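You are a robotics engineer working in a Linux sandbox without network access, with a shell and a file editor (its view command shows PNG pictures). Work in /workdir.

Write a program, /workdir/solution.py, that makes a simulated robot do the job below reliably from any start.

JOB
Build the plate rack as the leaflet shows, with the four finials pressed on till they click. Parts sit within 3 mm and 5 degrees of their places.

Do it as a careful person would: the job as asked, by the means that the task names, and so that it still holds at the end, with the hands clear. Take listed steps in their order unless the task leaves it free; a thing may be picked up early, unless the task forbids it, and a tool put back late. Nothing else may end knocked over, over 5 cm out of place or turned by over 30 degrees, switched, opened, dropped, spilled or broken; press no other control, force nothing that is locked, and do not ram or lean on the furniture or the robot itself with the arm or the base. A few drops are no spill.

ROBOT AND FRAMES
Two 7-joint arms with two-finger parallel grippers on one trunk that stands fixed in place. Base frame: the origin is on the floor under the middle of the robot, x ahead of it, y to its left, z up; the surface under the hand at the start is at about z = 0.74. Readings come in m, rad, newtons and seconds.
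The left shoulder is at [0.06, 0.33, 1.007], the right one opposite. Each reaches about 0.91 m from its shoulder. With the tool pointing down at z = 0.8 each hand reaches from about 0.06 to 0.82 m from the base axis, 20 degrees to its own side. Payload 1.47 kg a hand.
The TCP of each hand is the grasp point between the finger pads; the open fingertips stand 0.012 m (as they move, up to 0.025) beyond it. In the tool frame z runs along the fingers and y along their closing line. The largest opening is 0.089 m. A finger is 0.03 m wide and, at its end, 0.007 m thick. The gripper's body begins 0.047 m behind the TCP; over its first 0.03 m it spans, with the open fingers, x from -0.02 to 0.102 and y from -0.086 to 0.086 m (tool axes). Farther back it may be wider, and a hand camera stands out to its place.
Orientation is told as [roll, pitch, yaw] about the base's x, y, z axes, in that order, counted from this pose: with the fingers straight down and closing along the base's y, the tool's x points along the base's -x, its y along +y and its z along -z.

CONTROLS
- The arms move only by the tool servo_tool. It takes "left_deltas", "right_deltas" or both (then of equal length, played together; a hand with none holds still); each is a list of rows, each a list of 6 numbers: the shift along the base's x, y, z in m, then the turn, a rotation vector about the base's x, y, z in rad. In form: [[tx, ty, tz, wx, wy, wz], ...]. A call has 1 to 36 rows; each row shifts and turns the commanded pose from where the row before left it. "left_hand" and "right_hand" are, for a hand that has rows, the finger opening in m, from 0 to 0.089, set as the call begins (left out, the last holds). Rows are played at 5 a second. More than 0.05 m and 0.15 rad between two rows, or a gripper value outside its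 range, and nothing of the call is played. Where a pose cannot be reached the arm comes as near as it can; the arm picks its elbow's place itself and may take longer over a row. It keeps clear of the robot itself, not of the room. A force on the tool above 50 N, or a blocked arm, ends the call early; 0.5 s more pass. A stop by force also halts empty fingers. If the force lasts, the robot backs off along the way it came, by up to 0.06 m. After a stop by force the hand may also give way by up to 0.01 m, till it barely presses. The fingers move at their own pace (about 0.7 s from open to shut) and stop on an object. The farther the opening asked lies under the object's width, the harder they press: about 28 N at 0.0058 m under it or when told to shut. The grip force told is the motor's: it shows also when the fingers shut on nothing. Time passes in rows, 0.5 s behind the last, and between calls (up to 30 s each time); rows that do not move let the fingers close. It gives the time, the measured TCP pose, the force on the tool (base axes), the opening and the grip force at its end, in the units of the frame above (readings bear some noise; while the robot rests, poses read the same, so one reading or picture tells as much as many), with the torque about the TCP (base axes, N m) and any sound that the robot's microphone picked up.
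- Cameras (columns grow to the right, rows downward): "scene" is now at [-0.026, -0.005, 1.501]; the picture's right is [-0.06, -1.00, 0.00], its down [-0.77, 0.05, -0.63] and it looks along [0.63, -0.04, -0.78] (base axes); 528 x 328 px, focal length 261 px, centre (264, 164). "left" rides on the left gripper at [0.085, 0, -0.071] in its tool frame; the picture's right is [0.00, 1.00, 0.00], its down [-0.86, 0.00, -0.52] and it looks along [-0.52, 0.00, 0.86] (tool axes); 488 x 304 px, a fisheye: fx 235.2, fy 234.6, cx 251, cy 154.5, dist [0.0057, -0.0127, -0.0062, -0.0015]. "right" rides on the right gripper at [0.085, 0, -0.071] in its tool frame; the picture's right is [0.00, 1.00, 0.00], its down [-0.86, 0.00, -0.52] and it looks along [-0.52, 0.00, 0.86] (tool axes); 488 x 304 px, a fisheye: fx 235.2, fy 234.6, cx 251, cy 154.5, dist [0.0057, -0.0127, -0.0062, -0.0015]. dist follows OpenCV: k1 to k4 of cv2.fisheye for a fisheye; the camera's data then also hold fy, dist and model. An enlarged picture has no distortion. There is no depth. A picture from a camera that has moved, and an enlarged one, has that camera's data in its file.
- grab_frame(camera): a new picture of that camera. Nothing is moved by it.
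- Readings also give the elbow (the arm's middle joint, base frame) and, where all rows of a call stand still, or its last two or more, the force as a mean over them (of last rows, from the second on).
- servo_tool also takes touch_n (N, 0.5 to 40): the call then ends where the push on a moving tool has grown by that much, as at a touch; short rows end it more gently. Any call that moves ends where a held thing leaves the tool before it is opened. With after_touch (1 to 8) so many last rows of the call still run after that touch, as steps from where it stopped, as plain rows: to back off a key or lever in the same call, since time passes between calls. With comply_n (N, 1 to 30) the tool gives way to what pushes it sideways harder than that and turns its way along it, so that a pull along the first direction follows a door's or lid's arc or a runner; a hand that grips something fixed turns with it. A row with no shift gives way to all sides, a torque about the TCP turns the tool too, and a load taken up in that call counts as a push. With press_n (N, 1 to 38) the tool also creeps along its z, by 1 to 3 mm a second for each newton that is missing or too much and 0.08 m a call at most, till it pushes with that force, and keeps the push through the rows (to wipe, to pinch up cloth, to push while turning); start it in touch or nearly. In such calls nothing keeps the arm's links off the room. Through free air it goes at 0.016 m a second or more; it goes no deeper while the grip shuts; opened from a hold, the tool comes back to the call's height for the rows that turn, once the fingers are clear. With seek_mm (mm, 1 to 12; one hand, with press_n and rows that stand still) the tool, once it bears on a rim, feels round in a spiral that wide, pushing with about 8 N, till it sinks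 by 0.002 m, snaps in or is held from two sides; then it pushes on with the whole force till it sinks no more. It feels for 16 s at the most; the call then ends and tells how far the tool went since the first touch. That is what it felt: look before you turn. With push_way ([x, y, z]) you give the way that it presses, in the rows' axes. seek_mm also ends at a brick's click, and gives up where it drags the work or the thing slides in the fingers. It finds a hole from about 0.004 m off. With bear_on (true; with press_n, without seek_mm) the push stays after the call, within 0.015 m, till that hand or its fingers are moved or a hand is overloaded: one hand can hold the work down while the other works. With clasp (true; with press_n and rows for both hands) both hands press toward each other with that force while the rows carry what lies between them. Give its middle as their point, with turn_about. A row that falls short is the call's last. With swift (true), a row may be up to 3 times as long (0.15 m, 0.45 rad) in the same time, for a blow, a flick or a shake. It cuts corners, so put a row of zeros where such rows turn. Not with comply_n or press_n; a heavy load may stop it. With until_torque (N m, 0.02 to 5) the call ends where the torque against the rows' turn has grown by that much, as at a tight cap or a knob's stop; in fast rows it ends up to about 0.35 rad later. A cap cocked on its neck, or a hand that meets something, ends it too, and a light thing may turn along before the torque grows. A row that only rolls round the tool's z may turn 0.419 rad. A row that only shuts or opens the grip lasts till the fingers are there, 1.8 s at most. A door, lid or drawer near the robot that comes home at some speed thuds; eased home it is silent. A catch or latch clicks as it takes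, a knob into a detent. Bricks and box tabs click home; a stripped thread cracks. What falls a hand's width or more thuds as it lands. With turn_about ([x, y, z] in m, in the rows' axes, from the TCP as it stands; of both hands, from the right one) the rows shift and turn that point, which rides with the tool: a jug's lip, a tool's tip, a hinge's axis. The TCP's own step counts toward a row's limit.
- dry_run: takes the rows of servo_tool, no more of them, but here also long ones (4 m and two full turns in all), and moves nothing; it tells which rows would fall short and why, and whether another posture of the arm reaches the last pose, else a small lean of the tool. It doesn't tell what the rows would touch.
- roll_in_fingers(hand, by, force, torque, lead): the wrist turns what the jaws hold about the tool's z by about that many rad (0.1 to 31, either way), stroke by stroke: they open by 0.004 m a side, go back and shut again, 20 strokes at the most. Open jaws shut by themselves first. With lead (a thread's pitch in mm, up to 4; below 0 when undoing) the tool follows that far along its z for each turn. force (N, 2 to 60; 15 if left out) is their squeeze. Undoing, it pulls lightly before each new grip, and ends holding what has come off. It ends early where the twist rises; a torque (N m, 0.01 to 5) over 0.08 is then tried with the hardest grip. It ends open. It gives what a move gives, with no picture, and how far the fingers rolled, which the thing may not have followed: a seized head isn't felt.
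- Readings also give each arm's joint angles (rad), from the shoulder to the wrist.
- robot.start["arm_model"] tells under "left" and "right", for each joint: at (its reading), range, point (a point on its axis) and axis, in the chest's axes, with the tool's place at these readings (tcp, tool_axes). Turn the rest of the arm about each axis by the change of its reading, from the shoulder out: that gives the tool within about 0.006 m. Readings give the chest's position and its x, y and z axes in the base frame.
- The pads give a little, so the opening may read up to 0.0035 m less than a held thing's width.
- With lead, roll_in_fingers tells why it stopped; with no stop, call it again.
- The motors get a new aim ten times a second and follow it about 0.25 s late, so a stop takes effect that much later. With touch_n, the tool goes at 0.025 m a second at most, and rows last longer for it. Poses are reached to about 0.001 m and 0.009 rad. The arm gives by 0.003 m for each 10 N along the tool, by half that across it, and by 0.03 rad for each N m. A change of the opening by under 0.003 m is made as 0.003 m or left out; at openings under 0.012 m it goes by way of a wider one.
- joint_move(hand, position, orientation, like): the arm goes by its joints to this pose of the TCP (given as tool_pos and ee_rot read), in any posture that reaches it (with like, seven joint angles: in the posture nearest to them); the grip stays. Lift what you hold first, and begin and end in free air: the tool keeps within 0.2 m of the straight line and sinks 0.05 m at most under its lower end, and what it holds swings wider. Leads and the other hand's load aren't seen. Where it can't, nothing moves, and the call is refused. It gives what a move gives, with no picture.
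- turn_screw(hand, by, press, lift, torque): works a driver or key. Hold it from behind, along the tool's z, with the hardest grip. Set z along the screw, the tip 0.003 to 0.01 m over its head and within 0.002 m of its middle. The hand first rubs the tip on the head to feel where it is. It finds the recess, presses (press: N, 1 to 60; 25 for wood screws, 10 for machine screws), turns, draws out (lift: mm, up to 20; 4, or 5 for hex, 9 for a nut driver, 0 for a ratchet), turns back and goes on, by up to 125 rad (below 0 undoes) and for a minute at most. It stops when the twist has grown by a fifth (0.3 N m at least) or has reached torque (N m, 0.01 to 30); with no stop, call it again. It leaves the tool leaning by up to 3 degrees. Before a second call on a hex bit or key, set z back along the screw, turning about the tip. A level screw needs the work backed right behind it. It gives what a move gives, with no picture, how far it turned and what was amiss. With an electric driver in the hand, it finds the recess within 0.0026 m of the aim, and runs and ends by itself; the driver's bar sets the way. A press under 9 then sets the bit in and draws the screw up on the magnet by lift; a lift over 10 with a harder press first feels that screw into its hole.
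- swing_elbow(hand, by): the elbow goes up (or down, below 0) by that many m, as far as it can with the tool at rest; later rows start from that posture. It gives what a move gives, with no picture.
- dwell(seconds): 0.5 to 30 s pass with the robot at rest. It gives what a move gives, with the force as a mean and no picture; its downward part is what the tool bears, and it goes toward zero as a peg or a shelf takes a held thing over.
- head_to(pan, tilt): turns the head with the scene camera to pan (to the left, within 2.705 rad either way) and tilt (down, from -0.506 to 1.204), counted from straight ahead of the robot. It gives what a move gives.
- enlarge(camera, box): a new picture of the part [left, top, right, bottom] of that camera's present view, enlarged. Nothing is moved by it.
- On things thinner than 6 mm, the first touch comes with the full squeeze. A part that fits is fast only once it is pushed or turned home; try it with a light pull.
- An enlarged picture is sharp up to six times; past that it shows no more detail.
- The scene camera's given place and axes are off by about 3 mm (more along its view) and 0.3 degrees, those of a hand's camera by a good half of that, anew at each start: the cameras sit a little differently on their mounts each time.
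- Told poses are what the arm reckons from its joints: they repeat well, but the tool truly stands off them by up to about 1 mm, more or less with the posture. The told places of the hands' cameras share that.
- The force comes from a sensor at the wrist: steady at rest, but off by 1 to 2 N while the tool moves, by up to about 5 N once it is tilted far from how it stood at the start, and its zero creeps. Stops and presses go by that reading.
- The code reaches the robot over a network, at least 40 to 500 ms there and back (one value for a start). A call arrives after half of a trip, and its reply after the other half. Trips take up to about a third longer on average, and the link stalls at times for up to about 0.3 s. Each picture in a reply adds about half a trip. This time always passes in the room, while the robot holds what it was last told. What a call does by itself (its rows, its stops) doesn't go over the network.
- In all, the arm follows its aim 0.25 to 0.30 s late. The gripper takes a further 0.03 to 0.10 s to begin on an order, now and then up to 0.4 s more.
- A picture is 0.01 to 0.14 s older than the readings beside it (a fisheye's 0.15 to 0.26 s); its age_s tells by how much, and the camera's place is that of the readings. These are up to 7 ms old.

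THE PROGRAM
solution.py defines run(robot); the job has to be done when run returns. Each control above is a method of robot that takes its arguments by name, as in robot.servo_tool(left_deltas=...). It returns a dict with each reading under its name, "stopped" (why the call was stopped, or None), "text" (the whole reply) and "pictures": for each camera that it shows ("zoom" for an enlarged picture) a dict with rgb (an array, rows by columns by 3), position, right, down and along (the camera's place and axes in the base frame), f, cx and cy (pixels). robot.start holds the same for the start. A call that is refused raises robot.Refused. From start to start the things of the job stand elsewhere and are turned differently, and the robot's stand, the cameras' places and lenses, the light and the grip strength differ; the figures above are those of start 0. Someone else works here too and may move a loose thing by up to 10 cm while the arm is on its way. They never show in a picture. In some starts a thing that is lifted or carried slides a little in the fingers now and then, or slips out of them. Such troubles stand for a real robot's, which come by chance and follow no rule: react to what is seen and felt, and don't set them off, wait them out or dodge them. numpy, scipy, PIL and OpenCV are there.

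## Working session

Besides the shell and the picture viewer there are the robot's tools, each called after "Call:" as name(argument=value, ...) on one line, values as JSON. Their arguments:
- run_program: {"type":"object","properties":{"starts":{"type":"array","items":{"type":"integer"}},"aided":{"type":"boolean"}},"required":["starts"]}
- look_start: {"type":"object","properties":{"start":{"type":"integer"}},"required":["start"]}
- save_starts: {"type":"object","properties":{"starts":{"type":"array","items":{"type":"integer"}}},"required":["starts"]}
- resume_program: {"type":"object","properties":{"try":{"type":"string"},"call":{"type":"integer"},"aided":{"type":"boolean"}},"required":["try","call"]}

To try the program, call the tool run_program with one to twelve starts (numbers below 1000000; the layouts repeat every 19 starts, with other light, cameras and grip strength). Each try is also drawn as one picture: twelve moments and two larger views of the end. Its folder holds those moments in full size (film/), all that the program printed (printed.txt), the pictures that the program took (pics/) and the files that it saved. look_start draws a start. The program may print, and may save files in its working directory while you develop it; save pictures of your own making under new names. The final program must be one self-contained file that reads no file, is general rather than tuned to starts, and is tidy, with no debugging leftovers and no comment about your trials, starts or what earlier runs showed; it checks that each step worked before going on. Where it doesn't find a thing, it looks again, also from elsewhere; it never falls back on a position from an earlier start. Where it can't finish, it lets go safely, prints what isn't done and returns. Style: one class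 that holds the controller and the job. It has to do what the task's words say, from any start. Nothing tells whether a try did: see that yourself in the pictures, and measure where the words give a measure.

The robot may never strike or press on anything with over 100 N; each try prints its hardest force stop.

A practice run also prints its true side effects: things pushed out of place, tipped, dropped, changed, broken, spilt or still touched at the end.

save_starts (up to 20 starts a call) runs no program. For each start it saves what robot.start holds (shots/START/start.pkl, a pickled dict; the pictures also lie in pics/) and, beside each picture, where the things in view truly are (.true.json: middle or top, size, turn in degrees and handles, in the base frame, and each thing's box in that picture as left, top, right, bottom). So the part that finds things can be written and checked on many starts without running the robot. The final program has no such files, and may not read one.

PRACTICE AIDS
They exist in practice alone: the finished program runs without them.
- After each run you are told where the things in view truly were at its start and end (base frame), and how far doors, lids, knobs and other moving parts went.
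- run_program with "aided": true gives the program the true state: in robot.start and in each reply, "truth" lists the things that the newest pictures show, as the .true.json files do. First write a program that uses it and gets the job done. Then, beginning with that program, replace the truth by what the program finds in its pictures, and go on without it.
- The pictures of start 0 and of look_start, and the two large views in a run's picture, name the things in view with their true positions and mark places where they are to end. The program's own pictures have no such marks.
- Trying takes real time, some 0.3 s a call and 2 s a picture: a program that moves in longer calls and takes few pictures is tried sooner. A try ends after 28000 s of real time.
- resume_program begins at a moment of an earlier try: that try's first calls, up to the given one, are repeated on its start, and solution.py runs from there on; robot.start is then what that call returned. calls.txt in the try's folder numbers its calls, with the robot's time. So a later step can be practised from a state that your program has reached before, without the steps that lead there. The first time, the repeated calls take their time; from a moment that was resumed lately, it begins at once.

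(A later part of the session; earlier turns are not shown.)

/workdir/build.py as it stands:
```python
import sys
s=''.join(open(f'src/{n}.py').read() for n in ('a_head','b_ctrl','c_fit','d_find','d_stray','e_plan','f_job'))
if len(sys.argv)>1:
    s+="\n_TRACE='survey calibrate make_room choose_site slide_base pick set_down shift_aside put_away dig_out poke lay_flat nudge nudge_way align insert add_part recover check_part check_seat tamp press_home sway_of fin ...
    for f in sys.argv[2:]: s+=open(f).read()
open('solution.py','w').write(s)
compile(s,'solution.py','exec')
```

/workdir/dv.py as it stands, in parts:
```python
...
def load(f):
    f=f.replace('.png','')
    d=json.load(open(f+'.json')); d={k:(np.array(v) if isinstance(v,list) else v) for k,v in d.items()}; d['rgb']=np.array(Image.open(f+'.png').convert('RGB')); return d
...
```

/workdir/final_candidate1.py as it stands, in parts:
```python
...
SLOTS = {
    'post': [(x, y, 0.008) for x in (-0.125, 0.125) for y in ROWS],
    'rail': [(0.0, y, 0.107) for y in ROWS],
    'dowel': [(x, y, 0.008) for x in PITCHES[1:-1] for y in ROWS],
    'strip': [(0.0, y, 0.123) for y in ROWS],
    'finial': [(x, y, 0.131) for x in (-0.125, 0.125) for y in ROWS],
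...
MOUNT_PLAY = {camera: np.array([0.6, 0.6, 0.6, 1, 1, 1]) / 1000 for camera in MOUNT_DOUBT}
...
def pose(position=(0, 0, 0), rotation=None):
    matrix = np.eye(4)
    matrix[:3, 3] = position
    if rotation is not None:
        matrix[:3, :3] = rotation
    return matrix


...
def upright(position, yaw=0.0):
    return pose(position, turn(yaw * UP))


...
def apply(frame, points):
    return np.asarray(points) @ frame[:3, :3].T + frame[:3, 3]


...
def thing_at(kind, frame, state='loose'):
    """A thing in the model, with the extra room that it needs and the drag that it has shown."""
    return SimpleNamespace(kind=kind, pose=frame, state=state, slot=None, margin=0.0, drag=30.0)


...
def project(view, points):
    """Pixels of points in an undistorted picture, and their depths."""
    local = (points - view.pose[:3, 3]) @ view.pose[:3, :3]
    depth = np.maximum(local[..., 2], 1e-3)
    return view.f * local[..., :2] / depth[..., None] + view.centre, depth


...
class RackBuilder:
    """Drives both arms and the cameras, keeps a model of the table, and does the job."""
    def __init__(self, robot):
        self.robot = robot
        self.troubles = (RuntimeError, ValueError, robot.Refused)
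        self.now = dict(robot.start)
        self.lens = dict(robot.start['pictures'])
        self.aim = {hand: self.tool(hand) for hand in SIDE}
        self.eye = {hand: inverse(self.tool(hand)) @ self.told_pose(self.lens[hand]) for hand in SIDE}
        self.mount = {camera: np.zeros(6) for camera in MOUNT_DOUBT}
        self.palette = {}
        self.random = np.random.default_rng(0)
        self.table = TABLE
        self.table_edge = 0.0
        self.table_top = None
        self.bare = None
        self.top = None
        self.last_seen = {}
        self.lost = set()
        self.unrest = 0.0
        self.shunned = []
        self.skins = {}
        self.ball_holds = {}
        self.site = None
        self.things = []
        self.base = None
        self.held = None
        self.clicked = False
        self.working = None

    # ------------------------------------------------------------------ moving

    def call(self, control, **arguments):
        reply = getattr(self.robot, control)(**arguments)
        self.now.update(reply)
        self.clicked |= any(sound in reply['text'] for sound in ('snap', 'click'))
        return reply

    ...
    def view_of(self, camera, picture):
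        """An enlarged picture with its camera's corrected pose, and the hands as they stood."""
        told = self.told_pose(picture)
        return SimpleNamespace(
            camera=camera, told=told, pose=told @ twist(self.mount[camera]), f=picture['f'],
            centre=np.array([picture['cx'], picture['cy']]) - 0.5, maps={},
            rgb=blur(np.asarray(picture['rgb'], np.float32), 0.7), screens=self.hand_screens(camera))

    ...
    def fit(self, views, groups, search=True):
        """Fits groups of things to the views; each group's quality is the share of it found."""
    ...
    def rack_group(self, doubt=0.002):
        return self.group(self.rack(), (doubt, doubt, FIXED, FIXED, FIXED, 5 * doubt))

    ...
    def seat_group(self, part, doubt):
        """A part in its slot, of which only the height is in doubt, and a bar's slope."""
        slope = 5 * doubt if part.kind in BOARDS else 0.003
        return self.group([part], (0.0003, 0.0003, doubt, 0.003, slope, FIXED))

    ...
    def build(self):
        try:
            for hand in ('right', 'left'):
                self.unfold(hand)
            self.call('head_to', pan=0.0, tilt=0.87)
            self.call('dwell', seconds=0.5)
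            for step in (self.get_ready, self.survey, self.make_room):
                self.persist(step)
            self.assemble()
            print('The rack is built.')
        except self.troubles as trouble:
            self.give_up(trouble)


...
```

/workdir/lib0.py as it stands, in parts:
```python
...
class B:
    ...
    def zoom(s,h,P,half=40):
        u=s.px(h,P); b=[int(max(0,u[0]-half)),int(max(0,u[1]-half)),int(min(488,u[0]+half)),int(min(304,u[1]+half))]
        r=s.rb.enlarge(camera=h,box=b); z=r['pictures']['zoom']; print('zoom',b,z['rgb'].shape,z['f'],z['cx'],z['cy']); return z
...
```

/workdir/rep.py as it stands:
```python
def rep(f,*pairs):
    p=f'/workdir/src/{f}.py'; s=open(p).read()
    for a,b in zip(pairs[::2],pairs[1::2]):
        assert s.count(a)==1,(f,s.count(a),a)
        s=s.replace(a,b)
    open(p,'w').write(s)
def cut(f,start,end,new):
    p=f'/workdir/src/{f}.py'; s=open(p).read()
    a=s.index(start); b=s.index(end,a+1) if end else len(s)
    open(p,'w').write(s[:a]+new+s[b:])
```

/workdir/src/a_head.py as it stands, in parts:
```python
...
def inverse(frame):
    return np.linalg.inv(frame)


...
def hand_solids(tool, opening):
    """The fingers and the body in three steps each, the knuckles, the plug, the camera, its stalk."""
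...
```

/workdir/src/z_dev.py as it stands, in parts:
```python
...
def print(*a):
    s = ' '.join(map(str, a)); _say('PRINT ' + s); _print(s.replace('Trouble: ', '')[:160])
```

```bash
cd /workdir && cat > ver.py <<'E'
# ver.py out.png RUN:x,y,yaw ... : finial and strip heights in a run's last pictures, from the true end pose of the base
import sys, json, glob, pickle, numpy as np, cv2
from PIL import Image
import final_candidate1 as S
def pic(f):
    d = json.load(open(f)); d['rgb'] = np.array(Image.open(f[:-5] + '.png').convert('RGB')); return d
class R:
    Refused = KeyError
    start = pickle.load(open('shots/0/start.pkl', 'rb'))
rows = []
for arg in sys.argv[2:]:
    run, p = arg.split(':'); x, y, yaw = map(float, p.split(','))
    files = sorted(glob.glob(f'runs/{run}/pics/*zoom.json'), key=lambda f: int(f.split('/')[-1].split('_')[0]))[-70:]
    pics = [pic(f) for f in files]; scene = [q['position'][2] > 1.4 for q in pics]
    b = S.RackBuilder(R()); b.hand_screens = lambda c: []
    B = S.upright((x, y, 0.74), np.radians(yaw)); b.base = S.thing_at('base', B, 'built')
    out = []; ims = []
    for slot in S.SLOTS['finial']:
        top = S.apply(B, np.add(slot, (0, 0, 0.015))); best = None
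        for k in range(len(pics) - 1):
            if not scene[k] and scene[k + 1]:
                v = b.view_of('scene', pics[k + 1]); u = S.project(v, top[None])[0][0]
                if v.f > 1050 and np.hypot(*(u - (264, 164))) < 60: best = k
        if best is None: out.append('  ?  '); ims.append(np.zeros((240, 240, 3), np.uint8)); continue
        b.base.pose = B
        b.things = [b.base] + [S.thing_at(kd, B @ S.pose(s), 'built') for kd in ('post', 'rail', 'dowel', 'strip') for s in S.SLOTS[kd]]
        views = [b.view_of('left', pics[best]), b.view_of('scene', pics[best + 1])]
        S.MOUNT_PLAY.update(S.MOUNT_DOUBT); b.fit(views, [b.rack_group(0.003)])
        for v in views: v.told = v.pose
        S.MOUNT_PLAY.update({c: np.full(6, 3e-4) for c in S.MOUNT_DOUBT})
        f = S.thing_at('finial', b.base.pose @ S.pose(slot), 'built'); b.things.append(f)
        g = b.seat_group(f, 0.006); b.fit(views, [g])
        out.append(f'{1000 * (f.pose[2, 3] - b.base.pose[2, 3] - slot[2]):+.1f}(q{g.quality:.2f})')
        ims.append(cv2.resize(pics[best]['rgb'], (240, 240), interpolation=cv2.INTER_AREA))
    whole = [q for q, s in zip(pics, scene) if s and q['f'] < 1050][-1]['rgb']
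    end = np.array(Image.open(sorted(glob.glob(f'runs/{run}/film/*.png'))[-1]).convert('RGB')); h, w = end.shape[:2]
    end = cv2.resize(end[int(.12 * h):int(.72 * h), int(.25 * w):int(.75 * w)], (320, 240), interpolation=cv2.INTER_CUBIC)
    rows.append(np.hstack(ims + [end])); print(run, 'finial dz mm', *out)
Image.fromarray(np.vstack(rows)).save(sys.argv[1])
E
python3 ver.py v34.png 034_start204:.628,-.022,79 034_start205:.52,.159,92 034_start206:.582,.08,-88 034_start207:.611,-.004,66 034_start208:.527,.103,-73.5 034_start209:.638,.002,-89
```

```text
034_start204 finial dz mm -0.8(q0.77) -0.5(q0.73) +5.2(q0.64) -0.7(q0.78)
034_start205 finial dz mm -0.4(q0.60) -4.1(q0.53) -3.5(q0.44) -5.6(q0.62)
034_start206 finial dz mm -1.5(q0.52) +2.6(q0.63) +0.4(q0.67) -3.7(q0.49)
034_start207 finial dz mm -0.1(q0.78) +0.6(q0.82) -0.2(q0.66) -0.5(q0.55)
034_start208 finial dz mm -1.4(q0.54) +0.6(q0.46) -0.8(q0.66) -0.3(q0.63)
034_start209 finial dz mm +4.4(q0.64) +4.2(q0.63) -0.2(q0.71) +0.2(q0.85)
```

View /workdir/v34.png

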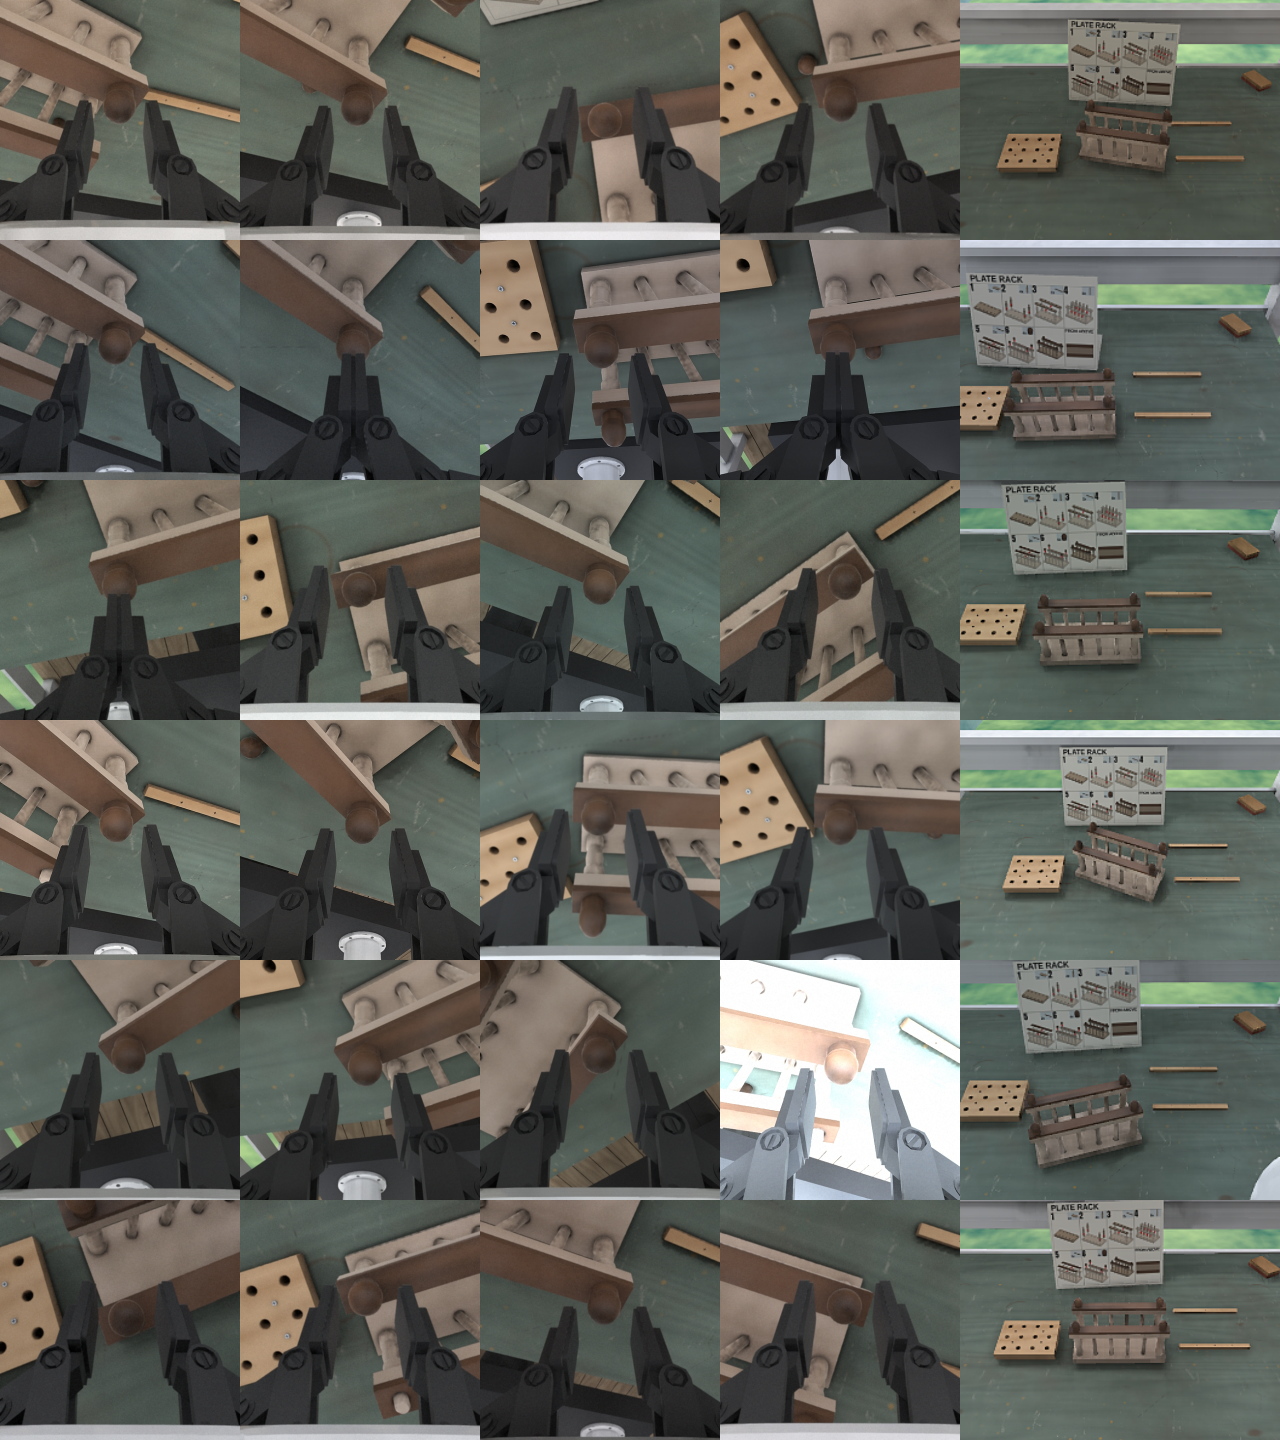

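```bash
cd /workdir && python3 - <<'E'
s=open('ver.py').read()
s=s.replace("""        S.MOUNT_PLAY.update(S.MOUNT_DOUBT); b.fit(views, [b.rack_group(0.003)])
""","""        tool = views[0].told @ S.inverse(b.eye['left']); rgb = views[0].rgb
        u = S.project(views[0], S.apply(tool, [(0.015, 0, 0.0)]))[0][0].astype(int); shut = rgb[u[1] - 3:u[1] + 4, u[0] - 9:u[0] + 10].reshape(-1, 3)
        shut = np.ptp(np.median(shut, 0)) < 8 and np.median(shut) < 55
        views[0].screens = S.hand_solids(tool, 0.0 if shut else 0.034)[:9]
        views[1].screens = S.hand_solids(tool, 0.0 if shut else 0.034)
        S.MOUNT_PLAY.update(S.MOUNT_DOUBT); b.fit(views, [b.rack_group(0.003)])
""").replace("(q{g.quality:.2f})'","(q{g.quality:.2f} {\"shut\" if shut else \"open\"})'")
open('ver.py','w').write(s)
E
python3 ver.py v34.png 034_start204:.628,-.022,79 034_start205:.52,.159,92 034_start206:.582,.08,-88 034_start207:.611,-.004,66 034_start208:.527,.103,-73.5 034_start209:.638,.002,-89; grep -n "drag" src/a_head.py
```

```text
034_start204 finial dz mm -0.8(q0.78 open) -0.2(q0.77 open) -0.5(q0.80 open) -0.8(q0.81 open)
034_start205 finial dz mm +0.4(q0.67 open) -5.5(q0.61 shut) -1.2(q0.61 open) -5.9(q0.72 shut)
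034_start206 finial dz mm -2.0(q0.56 shut) +3.4(q0.69 open) +0.4(q0.64 open) -5.9(q0.44 open)
034_start207 finial dz mm -0.0(q0.78 open) +0.6(q0.87 open) -8.1(q0.49 open) +0.2(q0.58 open)
034_start208 finial dz mm -1.5(q0.60 open) -0.5(q0.42 open) -0.7(q0.69 open) -0.3(q0.64 open)
034_start209 finial dz mm -0.0(q0.75 open) +4.2(q0.72 open) -0.2(q0.77 open) -0.0(q0.84 open)
189:    """A thing in the model, with the extra room that it needs and the drag that it has shown."""
190:    return SimpleNamespace(kind=kind, pose=frame, state=state, slot=None, margin=0.0, drag=30.0)
```

```bash
cd /workdir && cat > ed25.py <<'E'
from rep import *
rep('b_ctrl',
"""        self.clicked = False
        self.working = None
""",
"""        self.clicked = False
        self.clicks = 0
        self.working = None
""",
"""        self.clicked |= any(sound in reply['text'] for sound in ('snap', 'click'))
""",
"""        if any(sound in reply['text'] for sound in ('snap', 'click')):
            self.clicked = True
            self.clicks += 1
""")
rep('f_job', """            print('The rack is built.')
""", """            print(f'The rack is built. Finials heard to click: {self.clicks}.')
""")
E
python3 ed25.py && python3 build.py dev && timeout 500 python3 mock2.py 3 2>&1 | tail -1 | cut -c1-120; python3 build.py && diff final_candidate1.py solution.py; cp solution.py final_candidate2.py; md5sum solution.py
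```

```text
3 25 [0, 0, 0, 0, 0] cpu 23 route 8 max 1.5 522 3793 pl0.0 pl0.0 pl0.0 pl0.0 rr0.1 rr0.0 dr0.0 dr0.0 dr0.0 dl0.1 dl0.0 d
551a552
>         self.clicks = 0
559c560,562
<         self.clicked |= any(sound in reply['text'] for sound in ('snap', 'click'))
---
>         if any(sound in reply['text'] for sound in ('snap', 'click')):
>             self.clicked = True
>             self.clicks += 1
2476c2479
<             print('The rack is built.')
---
>             print(f'The rack is built. Finials heard to click: {self.clicks}.')
2c2d6486a37f7fb60421a36ddc09f199  solution.py
```

Call:
run_program(starts=[210,211,212,213,214,215])

```text
start 210: the program ran to its end; ended at 1488 s after 965 calls; force stops 0; side effects: none; picture: runs/035_start210/film.png
truly, at the start (base frame, m): plate rack base middle [0.724, 0.144, 0.751], turned 93.0 degrees; corner post middle [0.703, 0.519, 0.818], turned -90.0 degrees; corner post middle [0.703, 0.473, 0.818], turned -90.0 degrees; corner post middle [0.703, 0.427, 0.818], turned -90.0 degrees; corner post middle [0.703, 0.381, 0.818], turned -90.0 degrees; dowel middle [0.655, 0.519, 0.804], turned -90.0 degrees; dowel middle [0.655, 0.473, 0.804], turned -90.0 degrees; dowel middle [0.655, 0.427, 0.804], turned -90.0 degrees; dowel middle [0.655, 0.381, 0.804], turned -90.0 degrees; dowel middle [0.607, 0.519, 0.804], turned -90.0 degrees; dowel middle [0.607, 0.473, 0.804], turned -90.0 degrees; dowel middle [0.607, 0.427, 0.804], turned -90.0 degrees; dowel middle [0.607, 0.381, 0.804], turned -90.0 degrees; drilled top rail middle [0.737, -0.091, 0.76], turned -170.0 degrees; walnut cap strip middle [0.751, -0.186, 0.756], turned 4.0 degrees; drilled top rail middle [0.646, -0.311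, 0.748], turned 174.0 degrees
truly, at the end (base frame, m): plate rack base middle [0.545, 0.131, 0.751], turned 93.0 degrees; corner post middle [0.489, 0.254, 0.814], turned -117.0 degrees; corner post middle [0.501, 0.004, 0.814], turned -139.0 degrees; corner post middle [0.589, 0.259, 0.814], turned -107.0 degrees; corner post middle [0.601, 0.009, 0.814], turned -126.0 degrees; dowel middle [0.491, 0.204, 0.805], turned -121.0 degrees; dowel middle [0.494, 0.154, 0.805], turned -126.0 degrees; dowel middle [0.496, 0.104, 0.806], turned -127.0 degrees; dowel middle [0.499, 0.054, 0.805], turned -128.0 degrees; dowel middle [0.591, 0.209, 0.805], turned -121.0 degrees; dowel middle [0.594, 0.159, 0.805], turned -121.0 degrees; dowel middle [0.596, 0.109, 0.805], turned -123.0 degrees; dowel middle [0.599, 0.059, 0.805], turned -124.0 degrees; drilled top rail middle [0.495, 0.128, 0.855], turned -87.0 degrees; walnut cap strip middle [0.595, 0.134, 0.867], turned 93.0 degrees; drilled top rail middle [0.595, 0.134, 0.855], turned -87.0 degrees
The rack is built. Finials heard to click: 4.

start 211: the program ran to its end; ended at 1688 s after 958 calls; force stops 0; side effects: none; picture: runs/035_start211/film.png
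truly, at the start (base frame, m): plate rack base middle [0.664, -0.046, 0.751], turned 83.0 degrees; corner post middle [0.603, 0.319, 0.818], turned -90.0 degrees; corner post middle [0.603, 0.273, 0.818], turned -90.0 degrees; corner post middle [0.603, 0.227, 0.818], turned -90.0 degrees; corner post middle [0.603, 0.181, 0.818], turned -90.0 degrees; dowel middle [0.555, 0.319, 0.804], turned -90.0 degrees; dowel middle [0.555, 0.273, 0.804], turned -90.0 degrees; dowel middle [0.555, 0.227, 0.804], turned -90.0 degrees; dowel middle [0.555, 0.181, 0.804], turned -90.0 degrees; dowel middle [0.507, 0.319, 0.804], turned -90.0 degrees; dowel middle [0.507, 0.273, 0.804], turned -90.0 degrees; dowel middle [0.507, 0.227, 0.804], turned -90.0 degrees; dowel middle [0.507, 0.181, 0.804], turned -90.0 degrees; drilled top rail middle [0.417, -0.236, 0.748], turned 81.0 degrees; walnut cap strip middle [0.615, -0.389, 0.756], turned 0.0 degrees; drilled top rail middle [0.615, -0.331, 0.76], turned 0.0 degrees
truly, at the end (base frame, m): plate rack base middle [0.623, -0.023, 0.751], turned 83.0 degrees; corner post middle [0.588, 0.107, 0.814], turned -111.0 degrees; corner post middle [0.559, -0.141, 0.814], turned -127.0 degrees; corner post middle [0.687, 0.096, 0.814], turned -100.0 degrees; corner post middle [0.658, -0.153, 0.814], turned -116.0 degrees; dowel middle [0.582, 0.057, 0.805], turned -116.0 degrees; dowel middle [0.576, 0.008, 0.805], turned -113.0 degrees; dowel middle [0.57, -0.042, 0.805], turned -115.0 degrees; dowel middle [0.564, -0.092, 0.805], turned -116.0 degrees; dowel middle [0.681, 0.046, 0.805], turned -113.0 degrees; dowel middle [0.675, -0.003, 0.805], turned -116.0 degrees; dowel middle [0.669, -0.053, 0.805], turned -119.0 degrees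; dowel middle [0.664, -0.103, 0.805], turned -121.0 degrees; drilled top rail middle [0.573, -0.017, 0.855], turned 83.0 degrees; walnut cap strip middle [0.573, -0.017, 0.867], turned 83.0 degrees; drilled top rail middle [0.672, -0.029, 0.855], turned 83.0 degrees
The rack is built. Finials heard to click: 4.

start 212: the program ran to its end; ended at 1269 s after 948 calls; force stops 0; side effects: none; picture: runs/035_start212/film.png
truly, at the start (base frame, m): plate rack base middle [0.591, -0.078, 0.751], turned 90.0 degrees; corner post middle [0.603, 0.319, 0.818], turned -90.0 degrees; corner post middle [0.603, 0.273, 0.818], turned -90.0 degrees; corner post middle [0.603, 0.227, 0.818], turned -90.0 degrees; corner post middle [0.603, 0.181, 0.818], turned -90.0 degrees; dowel middle [0.555, 0.319, 0.804], turned -90.0 degrees; dowel middle [0.555, 0.273, 0.804], turned -90.0 degrees; dowel middle [0.555, 0.227, 0.804], turned -90.0 degrees; dowel middle [0.555, 0.181, 0.804], turned -90.0 degrees; dowel middle [0.507, 0.319, 0.804], turned -90.0 degrees; dowel middle [0.507, 0.273, 0.804], turned -90.0 degrees; dowel middle [0.507, 0.227, 0.804], turned -90.0 degrees; dowel middle [0.507, 0.181, 0.804], turned -90.0 degrees; drilled top rail middle [0.615, -0.273, 0.76], turned 0.0 degrees; walnut cap strip middle [0.576, -0.395, 0.756], turned 2.0 degrees; drilled top rail middle [0.615, -0.331, 0.76], turned 0.0 degrees
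truly, at the end (base frame, m): plate rack base middle [0.58, -0.067, 0.751], turned 89.0 degrees; corner post middle [0.532, 0.058, 0.814], turned -119.0 degrees; corner post middle [0.529, -0.192, 0.814], turned -132.0 degrees; corner post middle [0.632, 0.058, 0.814], turned -104.0 degrees; corner post middle [0.629, -0.193, 0.814], turned -119.0 degrees; dowel middle [0.531, 0.008, 0.805], turned -122.0 degrees; dowel middle [0.531, -0.042, 0.805], turned -121.0 degrees; dowel middle [0.53, -0.092, 0.805], turned -120.0 degrees; dowel middle [0.53, -0.142, 0.805], turned -122.0 degrees; dowel middle [0.631, 0.007, 0.805], turned -118.0 degrees; dowel middle [0.631, -0.043, 0.805], turned -117.0 degrees; dowel middle [0.63, -0.093, 0.805], turned -120.0 degrees; dowel middle [0.629, -0.143, 0.805], turned -121.0 degrees; drilled top rail middle [0.631, -0.067, 0.855], turned 89.0 degrees; walnut cap strip middle [0.531, -0.067, 0.867], turned 89.0 degrees; drilled top rail middle [0.531, -0.067, 0.855], turned 89.0 degrees
The rack is built. Finials heard to click: 4.

start 213: the program ran to its end; ended at 1339 s after 946 calls; force stops 0; side effects: none; picture: runs/035_start213/film.png
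truly, at the start (base frame, m): plate rack base middle [0.689, 0.109, 0.751], turned 88.0 degrees; corner post middle [0.703, 0.469, 0.818], turned -90.0 degrees; corner post middle [0.703, 0.423, 0.818], turned -90.0 degrees; corner post middle [0.703, 0.377, 0.818], turned -90.0 degrees; corner post middle [0.703, 0.331, 0.818], turned -90.0 degrees; dowel middle [0.655, 0.469, 0.804], turned -90.0 degrees; dowel middle [0.655, 0.423, 0.804], turned -90.0 degrees; dowel middle [0.655, 0.377, 0.804], turned -90.0 degrees; dowel middle [0.655, 0.331, 0.804], turned -90.0 degrees; dowel middle [0.607, 0.469, 0.804], turned -90.0 degrees; dowel middle [0.607, 0.423, 0.804], turned -90.0 degrees; dowel middle [0.607, 0.377, 0.804], turned -90.0 degrees; dowel middle [0.607, 0.331, 0.804], turned -90.0 degrees; drilled top rail middle [0.715, -0.123, 0.76], turned 0.0 degrees; walnut cap strip middle [0.815, -0.203, 0.755], turned 11.0 degrees; drilled top rail middle [0.674, -0.074, 0.748], turned 1.0 degrees
truly, at the end (base frame, m): plate rack base middle [0.573, 0.109, 0.751], turned 87.0 degrees; corner post middle [0.53, 0.236, 0.814], turned -113.0 degrees; corner post middle [0.517, -0.014, 0.814], turned -135.0 degrees; corner post middle [0.63, 0.23, 0.814], turned -104.0 degrees; corner post middle [0.617, -0.019, 0.814], turned -122.0 degrees; dowel middle [0.527, 0.186, 0.805], turned -120.0 degrees; dowel middle [0.525, 0.136, 0.805], turned -122.0 degrees; dowel middle [0.522, 0.086, 0.805], turned -125.0 degrees; dowel middle [0.519, 0.036, 0.805], turned -122.0 degrees; dowel middle [0.627, 0.181, 0.805], turned -119.0 degrees; dowel middle [0.625, 0.131, 0.805], turned -120.0 degrees; dowel middle [0.622, 0.081, 0.805], turned -119.0 degrees;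 dowel middle [0.619, 0.031, 0.805], turned -119.0 degrees; drilled top rail middle [0.624, 0.106, 0.855], turned 87.0 degrees; walnut cap strip middle [0.624, 0.106, 0.867], turned 87.0 degrees; drilled top rail middle [0.524, 0.111, 0.855], turned 87.0 degrees
Trouble: a finial is not where it was seen.
The rack is built. Finials heard to click: 4.

start 214: the program ran to its end; ended at 1581 s after 971 calls; force stops 0; side effects: none; picture: runs/035_start214/film.png
truly, at the start (base frame, m): plate rack base middle [0.69, 0.111, 0.751], turned -78.0 degrees; corner post middle [0.653, 0.469, 0.818], turned -90.0 degrees; corner post middle [0.653, 0.423, 0.818], turned -90.0 degrees; corner post middle [0.653, 0.377, 0.818], turned -90.0 degrees; corner post middle [0.653, 0.331, 0.818], turned -90.0 degrees; dowel middle [0.605, 0.469, 0.804], turned -90.0 degrees; dowel middle [0.605, 0.423, 0.804], turned -90.0 degrees; dowel middle [0.605, 0.377, 0.804], turned -90.0 degrees; dowel middle [0.605, 0.331, 0.804], turned -90.0 degrees; dowel middle [0.557, 0.469, 0.804], turned -90.0 degrees; dowel middle [0.557, 0.423, 0.804], turned -90.0 degrees; dowel middle [0.557, 0.377, 0.804], turned -90.0 degrees; dowel middle [0.557, 0.331, 0.804], turned -90.0 degrees; drilled top rail middle [0.665, -0.123, 0.76], turned 0.0 degrees; walnut cap strip middle [0.663, -0.234, 0.756], turned 1.0 degrees; drilled top rail middle [0.665, -0.181, 0.76], turned 0.0 degrees
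truly, at the end (base frame, m): plate rack base middle [0.552, 0.078, 0.751], turned -78.0 degrees; corner post middle [0.478, 0.191, 0.814], turned -122.0 degrees; corner post middle [0.528, -0.054, 0.814], turned -139.0 degrees; corner post middle [0.576, 0.211, 0.814], turned -108.0 degrees; corner post middle [0.626, -0.034, 0.814], turned -123.0 degrees; dowel middle [0.488, 0.142, 0.805], turned -127.0 degrees; dowel middle [0.498, 0.093, 0.805], turned -129.0 degrees; dowel middle [0.508, 0.044, 0.805], turned -131.0 degrees; dowel middle [0.518, -0.005, 0.805], turned -127.0 degrees; dowel middle [0.586, 0.162, 0.805], turned -123.0 degrees; dowel middle [0.596, 0.113, 0.805], turned -123.0 degrees; dowel middle [0.606, 0.064, 0.805], turned -124.0 degrees; dowel middle [0.616, 0.015, 0.805], turned -119.0 degrees; drilled top rail middle [0.504, 0.068, 0.855], turned 101.0 degrees; walnut cap strip middle [0.504, 0.068, 0.867], turned 102.0 degrees; drilled top rail middle [0.602, 0.088, 0.855], turned 102.0 degrees
Trouble: a finial is not where it was seen.
The rack is built. Finials heard to click: 4.

start 215: the program ran to its end; ended at 3159 s after 1454 calls; force stops 0; side effects: none; picture: runs/035_start215/film.png
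truly, at the start (base frame, m): plate rack base middle [0.705, 0.132, 0.751], turned -92.0 degrees; corner post middle [0.603, 0.469, 0.818], turned -90.0 degrees; corner post middle [0.603, 0.423, 0.818], turned -90.0 degrees; corner post middle [0.603, 0.377, 0.818], turned -90.0 degrees; corner post middle [0.603, 0.331, 0.818], turned -90.0 degrees; dowel middle [0.555, 0.469, 0.804], turned -90.0 degrees; dowel middle [0.555, 0.423, 0.804], turned -90.0 degrees; dowel middle [0.555, 0.377, 0.804], turned -90.0 degrees; dowel middle [0.555, 0.331, 0.804], turned -90.0 degrees; dowel middle [0.507, 0.469, 0.804], turned -90.0 degrees; dowel middle [0.507, 0.423, 0.804], turned -90.0 degrees; dowel middle [0.507, 0.377, 0.804], turned -90.0 degrees; dowel middle [0.507, 0.331, 0.804], turned -90.0 degrees; drilled top rail middle [0.552, -0.143, 0.76], turned 173.0 degrees; walnut cap strip middle [0.615, -0.239, 0.756], turned 0.0 degrees; drilled top rail middle [0.588, -0.375, 0.748], turned -15.0 degrees
truly, at the end (base frame, m): plate rack base middle [0.601, 0.081, 0.751], turned -89.0 degrees; corner post middle [0.549, 0.205, 0.814], turned -120.0 degrees; corner post middle [0.554, -0.045, 0.814], turned -138.0 degrees; corner post middle [0.649, 0.207, 0.814], turned -107.0 degrees; corner post middle [0.654, -0.043, 0.814], turned -122.0 degrees; dowel middle [0.551, 0.105, 0.805], turned -130.0 degrees; dowel middle [0.551, 0.155, 0.818], turned -83.0 degrees; dowel middle [0.552, 0.055, 0.805], turned -126.0 degrees; dowel middle [0.553, 0.006, 0.806], turned -124.0 degrees; dowel middle [0.65, 0.157, 0.805], turned -121.0 degrees; dowel middle [0.651, 0.107, 0.805], turned -122.0 degrees; dowel middle [0.652, 0.057, 0.805], turned -122.0 degrees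; dowel middle [0.653, 0.007, 0.805], turned -100.0 degrees; drilled top rail middle [0.652, 0.082, 0.855], turned 91.0 degrees; walnut cap strip middle [0.615, -0.239, 0.756], turned 0.0 degrees; drilled top rail middle [0.552, 0.08, 0.855], turned 91.0 degrees
Trouble: the rail in the hand and the rack cannot be made out.
Trouble: the rail in the hand and the rack cannot be made out.
Trouble: a rail is not where it was seen.
Trouble: a dowel slipped out of the fingers.
Trouble: the dowel does not go down.
Trouble: a dowel is nowhere to be seen.
Trouble: the left hand did not reach its place.
Trouble: the left hand did not reach its place.
Trouble: the left hand did not reach its place.
Trouble: the left hand did not reach its place.
Trouble: the left hand did not reach its place.
Trouble: the left hand did not reach its place.
The rack is not finished: the same step failed again and again. Still to be fitted: dowel x 1, strip x 2, finial x 4.
```

```bash
cd /workdir; python3 - <<'E'
import glob,json,re
r='runs/035_start215'
calls=[l.split() for l in open(r+'/calls.txt')]
files=sorted(glob.glob(r+'/pics/*.json'),key=lambda f:int(f.split('/')[-1].split('_')[0]))[3:]
pc=[c for c in calls if c[3] in('enlarge','grab_frame')]
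print(len(files),len(pc))
out=[]
for f,c in zip(files,pc):
    d=json.load(open(f)); out.append((int(c[0]),float(c[1]),f.split('/')[-1][:-5],d))
import pickle; pickle.dump(out,open('p215.pkl','wb'))
print([ (c[0],c[1]) for c in calls if c[3]=='grab_frame'])
E
```

```text
422 422
[('5', '10.0'), ('32', '86.4'), ('176', '373.2'), ('188', '395.4'), ('206', '422.2'), ('688', '1177.7'), ('1017', '1816.6'), ('1116', '2133.2'), ('1352', '2927.9'), ('1371', '2973.2'), ('1390', '3017.9'), ('1410', '3066.9'), ('1429', '3111.5'), ('1448', '3156.1')]
```

View /workdir/runs/035_start215/film.png

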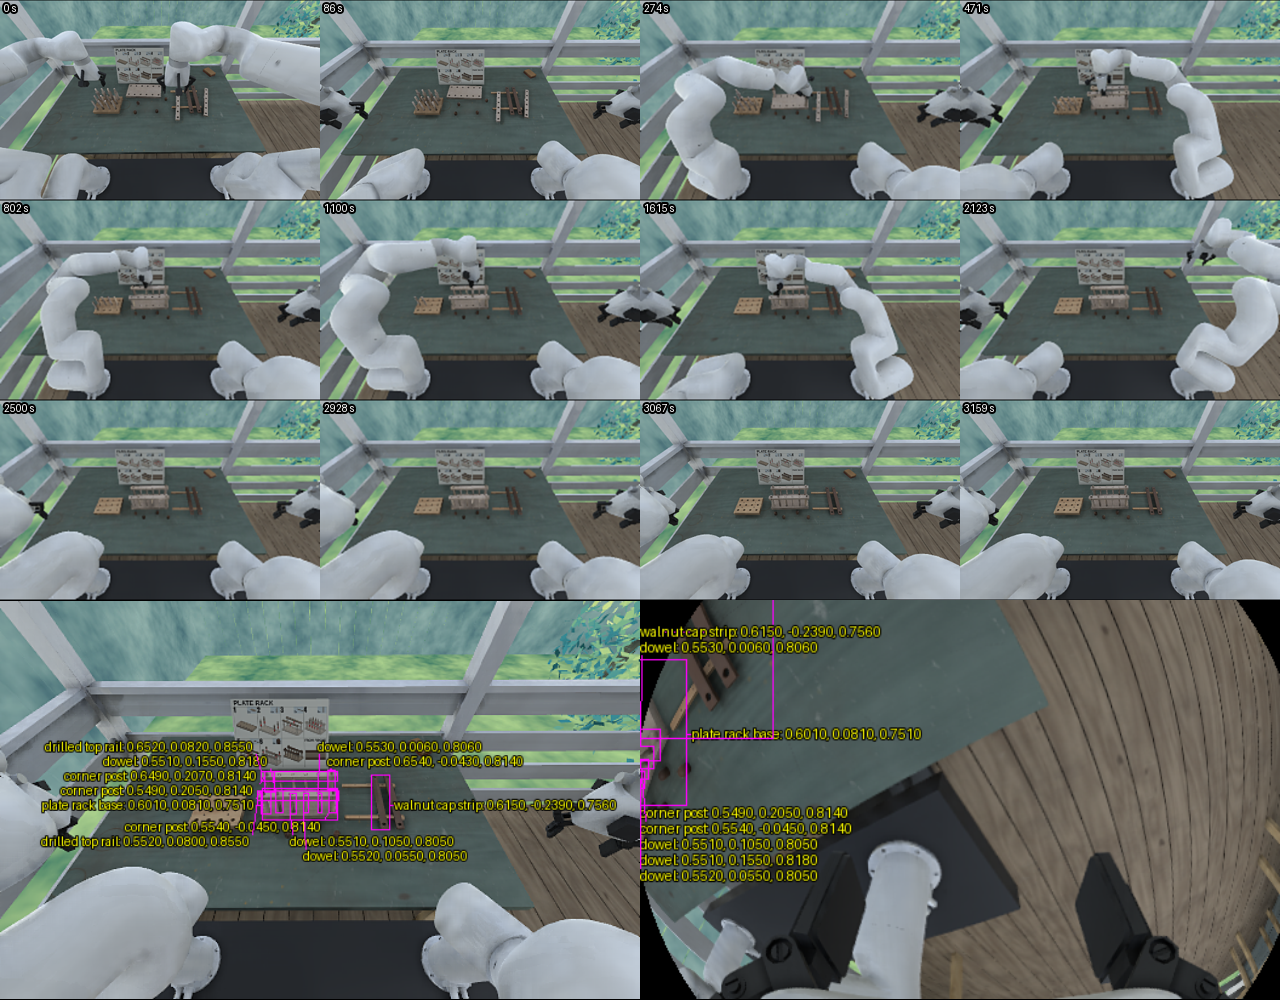

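```bash
cd /workdir && python3 - <<'E'
import pickle,numpy as np
o=pickle.load(open('p215.pkl','rb'))
calls=[l.split() for l in open('runs/035_start215/calls.txt')]
s=''
for n,t,f,d in o:
    if 1023<n<1135 or (n>=1135 and d['position'][2]<1.4 and n<1200):
        s+=f"{n} {t:.0f} {f.split('_')[0]} "+('S%d'%d['f'] if d['position'][2]>1.4 else ' '.join(f'{x:.3f}' for x in d['position']))+' | '
print(s)
print('joint moves',[(c[0],c[1]) for c in calls if c[3]=='joint_move'])
print(' '.join(f"{c[0]}:{float(c[1]):.0f}{c[3][0]}" for c in calls[1040:1118]))
print(' '.join(f"{c[0]}:{float(c[1]):.0f}{c[3][0]}" for c in calls[1325:1375]))
E
sed -n '/def hunt/,$p' src/d_stray.py
```

```text
1024 1823 1084 S1013 | 1026 1829 1086 0.601 0.207 1.131 | 1029 1840 1089 0.677 0.108 1.109 | 1031 1846 1091 S781 | 1033 1852 1093 0.612 0.220 1.128 | 1037 1867 1097 0.701 0.099 1.103 | 1039 1876 1099 S828 | 1041 1881 1101 0.597 0.021 1.119 | 1044 1891 1104 0.597 0.140 1.120 | 1046 1899 1106 S907 | 1048 1905 1108 0.704 0.103 1.138 | 1051 1916 1112 0.780 0.059 1.129 | 1053 1926 1114 S862 | 1055 1932 1116 0.532 0.315 1.125 | 1058 1943 1119 0.799 0.495 1.104 | 1060 1951 1121 S611 | 1062 1957 1123 0.376 0.227 1.136 | 1065 1967 1126 0.495 0.103 1.103 | 1067 1974 1128 S900 | 1069 1980 1130 0.672 0.166 1.139 | 1072 1992 1133 0.815 0.149 1.118 | 1074 2001 1135 S610 | 1076 2007 1137 0.376 -0.230 1.137 | 1079 2017 1140 0.492 -0.105 1.103 | 1081 2024 1143 S899 | 1083 2030 1145 0.672 -0.168 1.141 | 1086 2041 1148 0.814 -0.148 1.116 | 1088 2050 1150 S610 | 1090 2053 1152 0.488 0.606 1.103 | 1092 2056 1154 0.366 0.681 1.103 | 1094 2063 1156 S900 | 1096 2070 1158 0.532 0.308 1.184 | 1099 2081 1161 0.778 0.544 1.129 | 1102 2093 1164 S611 | 1104 2096 1166 0.486 -0.606 1.104 | 1106 2099 1168 0.503 -0.468 1.104 |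 1108 2106 1170 S899 | 1110 2113 1172 0.533 -0.308 1.183 | 1113 2124 1176 0.776 -0.544 1.129 | 1116 2133 1179 S197 | 1117 2134 1180 S736 | 1118 2134 1181 S790 | 1119 2135 1182 S736 | 1120 2135 1183 S876 | 1121 2136 1184 S939 | 1122 2136 1185 S869 | 1123 2140 1186 S781 | 1125 2146 1188 0.612 0.220 1.130 | 1128 2157 1191 0.701 0.100 1.102 | 1130 2163 1193 S1013 | 1132 2169 1195 0.600 0.208 1.116 | 1135 2180 1198 0.679 0.108 1.095 | 1139 2192 1202 0.612 0.219 1.130 | 1142 2202 1205 0.703 0.100 1.102 | 1146 2215 1209 0.601 0.208 1.115 | 1149 2226 1212 0.677 0.108 1.095 | 1153 2238 1216 0.611 0.220 1.130 | 1156 2248 1220 0.702 0.099 1.102 | 1160 2261 1224 0.600 0.208 1.118 | 1164 2276 1228 0.677 0.107 1.097 | 1168 2288 1232 0.610 0.221 1.127 | 1172 2303 1236 0.703 0.099 1.102 | 1176 2316 1240 0.601 0.209 1.117 | 1179 2326 1243 0.676 0.108 1.095 | 1183 2339 1247 0.611 0.220 1.130 | 1187 2354 1251 0.703 0.100 1.102 | 1191 2366 1255 0.601 0.209 1.115 | 1194 2377 1259 0.677 0.106 1.095 | 1198 2389 1263 0.611 0.221 1.129 | 
joint moves [('1', '3.2'), ('2', '7.0'), ('23', '66.8'), ('706', '1225.3'), ('1035', '1862.2'), ('1101', '2092.7'), ('1162', '2270.8'), ('1170', '2298.2'), ('1185', '2348.8'), ('1207', '2422.5'), ('1215', '2450.0'), ('1265', '2627.1'), ('1329', '2854.9'), ('1401', '3041.2')]
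1041:1881e 1042:1886s 1043:1891s 1044:1891e 1045:1899s 1046:1899e 1047:1905s 1048:1905e 1049:1911s 1050:1916s 1051:1916e 1052:1925s 1053:1926e 1054:1932s 1055:1932e 1056:1939s 1057:1943s 1058:1943e 1059:1950s 1060:1951e 1061:1956s 1062:1957e 1063:1962s 1064:1966s 1065:1967e 1066:1974s 1067:1974e 1068:1980s 1069:1980e 1070:1986s 1071:1991s 1072:1992e 1073:2000s 1074:2001e 1075:2006s 1076:2007e 1077:2012s 1078:2016s 1079:2017e 1080:2024s 1081:2024e 1082:2030s 1083:2030e 1084:2036s 1085:2041s 1086:2041e 1087:2050s 1088:2050e 1089:2053s 1090:2053e 1091:2056s 1092:2056e 1093:2063s 1094:2063e 1095:2070s 1096:2070e 1097:2076s 1098:2081s 1099:2081e 1100:2088s 1101:2093j 1102:2093e 1103:2096s 1104:2096e 1105:2099s 1106:2099e 1107:2106s 1108:2106e 1109:2112s 1110:2113e 1111:2119s 1112:2124s 1113:2124e 1114:2129s 1115:2133s 1116:2133g 1117:2134e 1118:2134e
1326:2844s 1327:2845e 1328:2851s 1329:2855j 1330:2860s 1331:2860e 1332:2866s 1333:2866e 1334:2872s 1335:2872e 1336:2878s 1337:2883s 1338:2883e 1339:2889s 1340:2889e 1341:2895s 1342:2896e 1343:2902s 1344:2906s 1345:2907e 1346:2912s 1347:2917s 1348:2918s 1349:2920s 1350:2924s 1351:2928s 1352:2928g 1353:2928e 1354:2929e 1355:2929e 1356:2930e 1357:2930e 1358:2931e 1359:2935e 1360:2941s 1361:2941e 1362:2947s 1363:2952s 1364:2952e 1365:2958s 1366:2962s 1367:2964s 1368:2965s 1369:2969s 1370:2973s 1371:2973g 1372:2974e 1373:2974e 1374:2975e 1375:2975e
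    def hunt(self, kind):
        """Searches the table for a missing part, and measures it. Returns if it was found."""
        for spot in self.likely_spots(kind):
            views = self.scout(spot, 0.2)
            if kind == 'dowel' and self.find_seated(views):
                return True
            part = self.find_stray(views, kind, spot, 0.25, 0.55)
            if part is not None:
                spot, radius = centre_of(part), 0.17 if kind in BOARDS else 0.04 + middle_of(kind)[2]
                views = self.scout(spot, radius)
                part = self.find_stray(views, kind, spot, radius, 0.65)
            if part is not None:
                self.things.append(part)
                self.settle(part, views)
                return True
        return False

    def take_stock(self):
        """Hunts for the missing parts; one that is not found waits until its turn has come."""
        for kind, slots in SLOTS.items():
            while len(self.all_of(kind)) < len(slots) and kind not in self.lost:
                if not self.hunt(kind):
                    self.lost.add(kind)
```

```bash
cd /workdir && python3 - <<'E'
import pickle,numpy as np
o=pickle.load(open('p215.pkl','rb'))
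calls=[l.split() for l in open('runs/035_start215/calls.txt')]
s=''
for n,t,f,d in o:
    if 925<n<1024:
        s+=f"{n} {t:.0f} {f.split('_')[0]} "+('S%d'%d['f'] if d['position'][2]>1.4 else ' '.join(f'{x:.3f}' for x in d['position']))+' | '
print(s)
print(' '.join(f"{c[0]}:{float(c[1]):.0f}{c[3][0]}" for c in calls[930:1024]))
E
sed -n '/def find_seated/,/def hunt/p' src/d_stray.py;  sed -n '/def scout/,/^    def [a-z_]*(self.*zzz/p' src/d_stray.py | sed -n 1,45p; sed -n '/def travel/,/def [a-z_]*(self/p' src/e_plan.py
```

```text
951 1705 1010 0.628 0.126 0.979 | 952 1705 1011 S1013 | 982 1757 1041 0.627 0.125 0.979 | 983 1757 1042 S1013 | 1017 1817 1077 S197 | 1018 1817 1078 S736 | 1019 1818 1079 S790 | 1020 1818 1080 S736 | 1021 1819 1081 S876 | 1022 1819 1082 S939 | 1023 1820 1083 S869 | 
931:1668s 932:1670s 933:1671s 934:1672s 935:1673s 936:1674s 937:1677s 938:1678s 939:1682s 940:1683s 941:1686s 942:1687s 943:1688s 944:1690s 945:1694s 946:1696s 947:1698s 948:1699s 949:1701s 950:1705s 951:1705e 952:1705e 953:1708s 954:1709s 955:1710s 956:1712s 957:1713s 958:1714s 959:1716s 960:1717s 961:1718s 962:1719s 963:1721s 964:1722s 965:1723s 966:1725s 967:1726s 968:1727s 969:1730s 970:1731s 971:1735s 972:1737s 973:1738s 974:1740s 975:1742s 976:1746s 977:1748s 978:1750s 979:1751s 980:1753s 981:1756s 982:1757e 983:1757e 984:1760s 985:1761s 986:1762s 987:1764s 988:1765s 989:1766s 990:1768s 991:1769s 992:1770s 993:1771s 994:1772s 995:1774s 996:1775s 997:1776s 998:1778s 999:1779s 1000:1780s 1001:1783s 1002:1784s 1003:1788s 1004:1789s 1005:1792s 1006:1793s 1007:1794s 1008:1796s 1009:1800s 1010:1803s 1011:1804s 1012:1806s 1013:1808s 1014:1809s 1015:1812s 1016:1816s 1017:1817g 1018:1817e 1019:1818e 1020:1818e 1021:1819e 1022:1819e 1023:1820e 1024:1823e
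    def find_seated(self, views):
        """Looks for a dowel that has fallen right into its slot. Returns if there is one."""
        for slot in SLOTS['dowel']:
            if not any(part.slot == slot for part in self.all_of('dowel')):
                part = thing_at('dowel', self.base.pose @ pose(slot), 'started')
                self.things.append(part)
                group = self.seat_group(part, 0.005)
                if self.refit(views, group, 0.65) and group.support >= 2:
                    part.slot = slot
                    return True
                self.things.pop()
        return False

    def hunt(self, kind):
    def scout(self, spot, radius):
        """Views of the ground round a spot: one by the head, and two from hands held high."""
        points = corners((pose(spot), np.array([radius, radius, 0.02]), True))
        self.use(None)
        views = [self.look('scene', points)]
        hands = sorted(SIDE, key=lambda hand: -length(spot - SHOULDER[hand]))
        along = apply(inverse(self.base.pose), spot)[0]
        for off, hand in itertools.product((0, 0.9, -0.9), hands):
            point, tilt = spot, 0.1
            if self.is_caged(spot):
                # The rails hide the base from all sides but straight above.
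                shift = 0.06 * SIDE[hand] * np.sign(self.base.pose[1, 0])
                point, tilt = apply(self.base.pose, (along + shift, 0, 0.03)), 0.55
            tools = (self.vantage(hand, point, off, away, tilt) for away in np.arange(0.26, 0.6, 0.03))
            tool = next((t for t in tools if t is not None and t[2, 3] > self.table + HEADROOM), None)
            if tool is not None and len(views) < 3:
                self.use(hand)
                self.move(hand, *[(step, 0.04) for step in self.route(hand, tool, 0.089)], grip=0.089, rest=3)
                self.aim[hand] = self.tool(hand)
                views.append(self.look(hand, points))
        self.refit(views, self.rack_group(), 0.6)
        return views

    def likely_spots(self, kind):
        """Where a part was last seen, stray patches of its colour, hidden places, then everywhere."""
        top = self.top
        spots = [self.last_seen[kind][:3, 3]] if kind in self.last_seen else []
        spots += [self.base.pose[:3, 3]] * bool(self.all_of('rail', state='built'))
        spots += [blob.mean(0) for blob in self.blobs(top, getattr(top, COLOUR[kind]), 0.0001, 0.02)][:3]
        spots += [self.along_sight(top, thing.pose[:3, 3] + 0.1 * UP, self.table)
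                  for thing in self.all_of('holder', 'base')]
        spots += [(self.table_edge + x, y) for y in (0.18, -0.18, 0.52, -0.52) for x in (0.14, 0.48)]
        spots = np.array([(*spot[:2], self.table + 0.02) for spot in spots])
        return [spot for k, spot in enumerate(spots) if k < 2 or (length(spots[:k] - spot) > 0.07).all()]

    def find_seated(self, views):
        """Looks for a dowel that has fallen right into its slot. Returns if there is one."""
        for slot in SLOTS['dowel']:
            if not any(part.slot == slot for part in self.all_of('dowel')):
                part = thing_at('dowel', self.base.pose @ pose(slot), 'started')
                self.things.append(part)
                group = self.seat_group(part, 0.005)
                if self.refit(views, group, 0.65) and group.support >= 2:
                    part.slot = slot
                    return True
    def travel(self, hand, goal, grip=None, slack=1.0):
        """Takes a hand to a goal, once the other one is out of the way."""
        self.use(hand)
        self.glide(hand, *self.route(hand, goal, grip), grip=grip, slack=slack)

    def stance(self, hand, part, frame, grip, lift, taking=False):
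```

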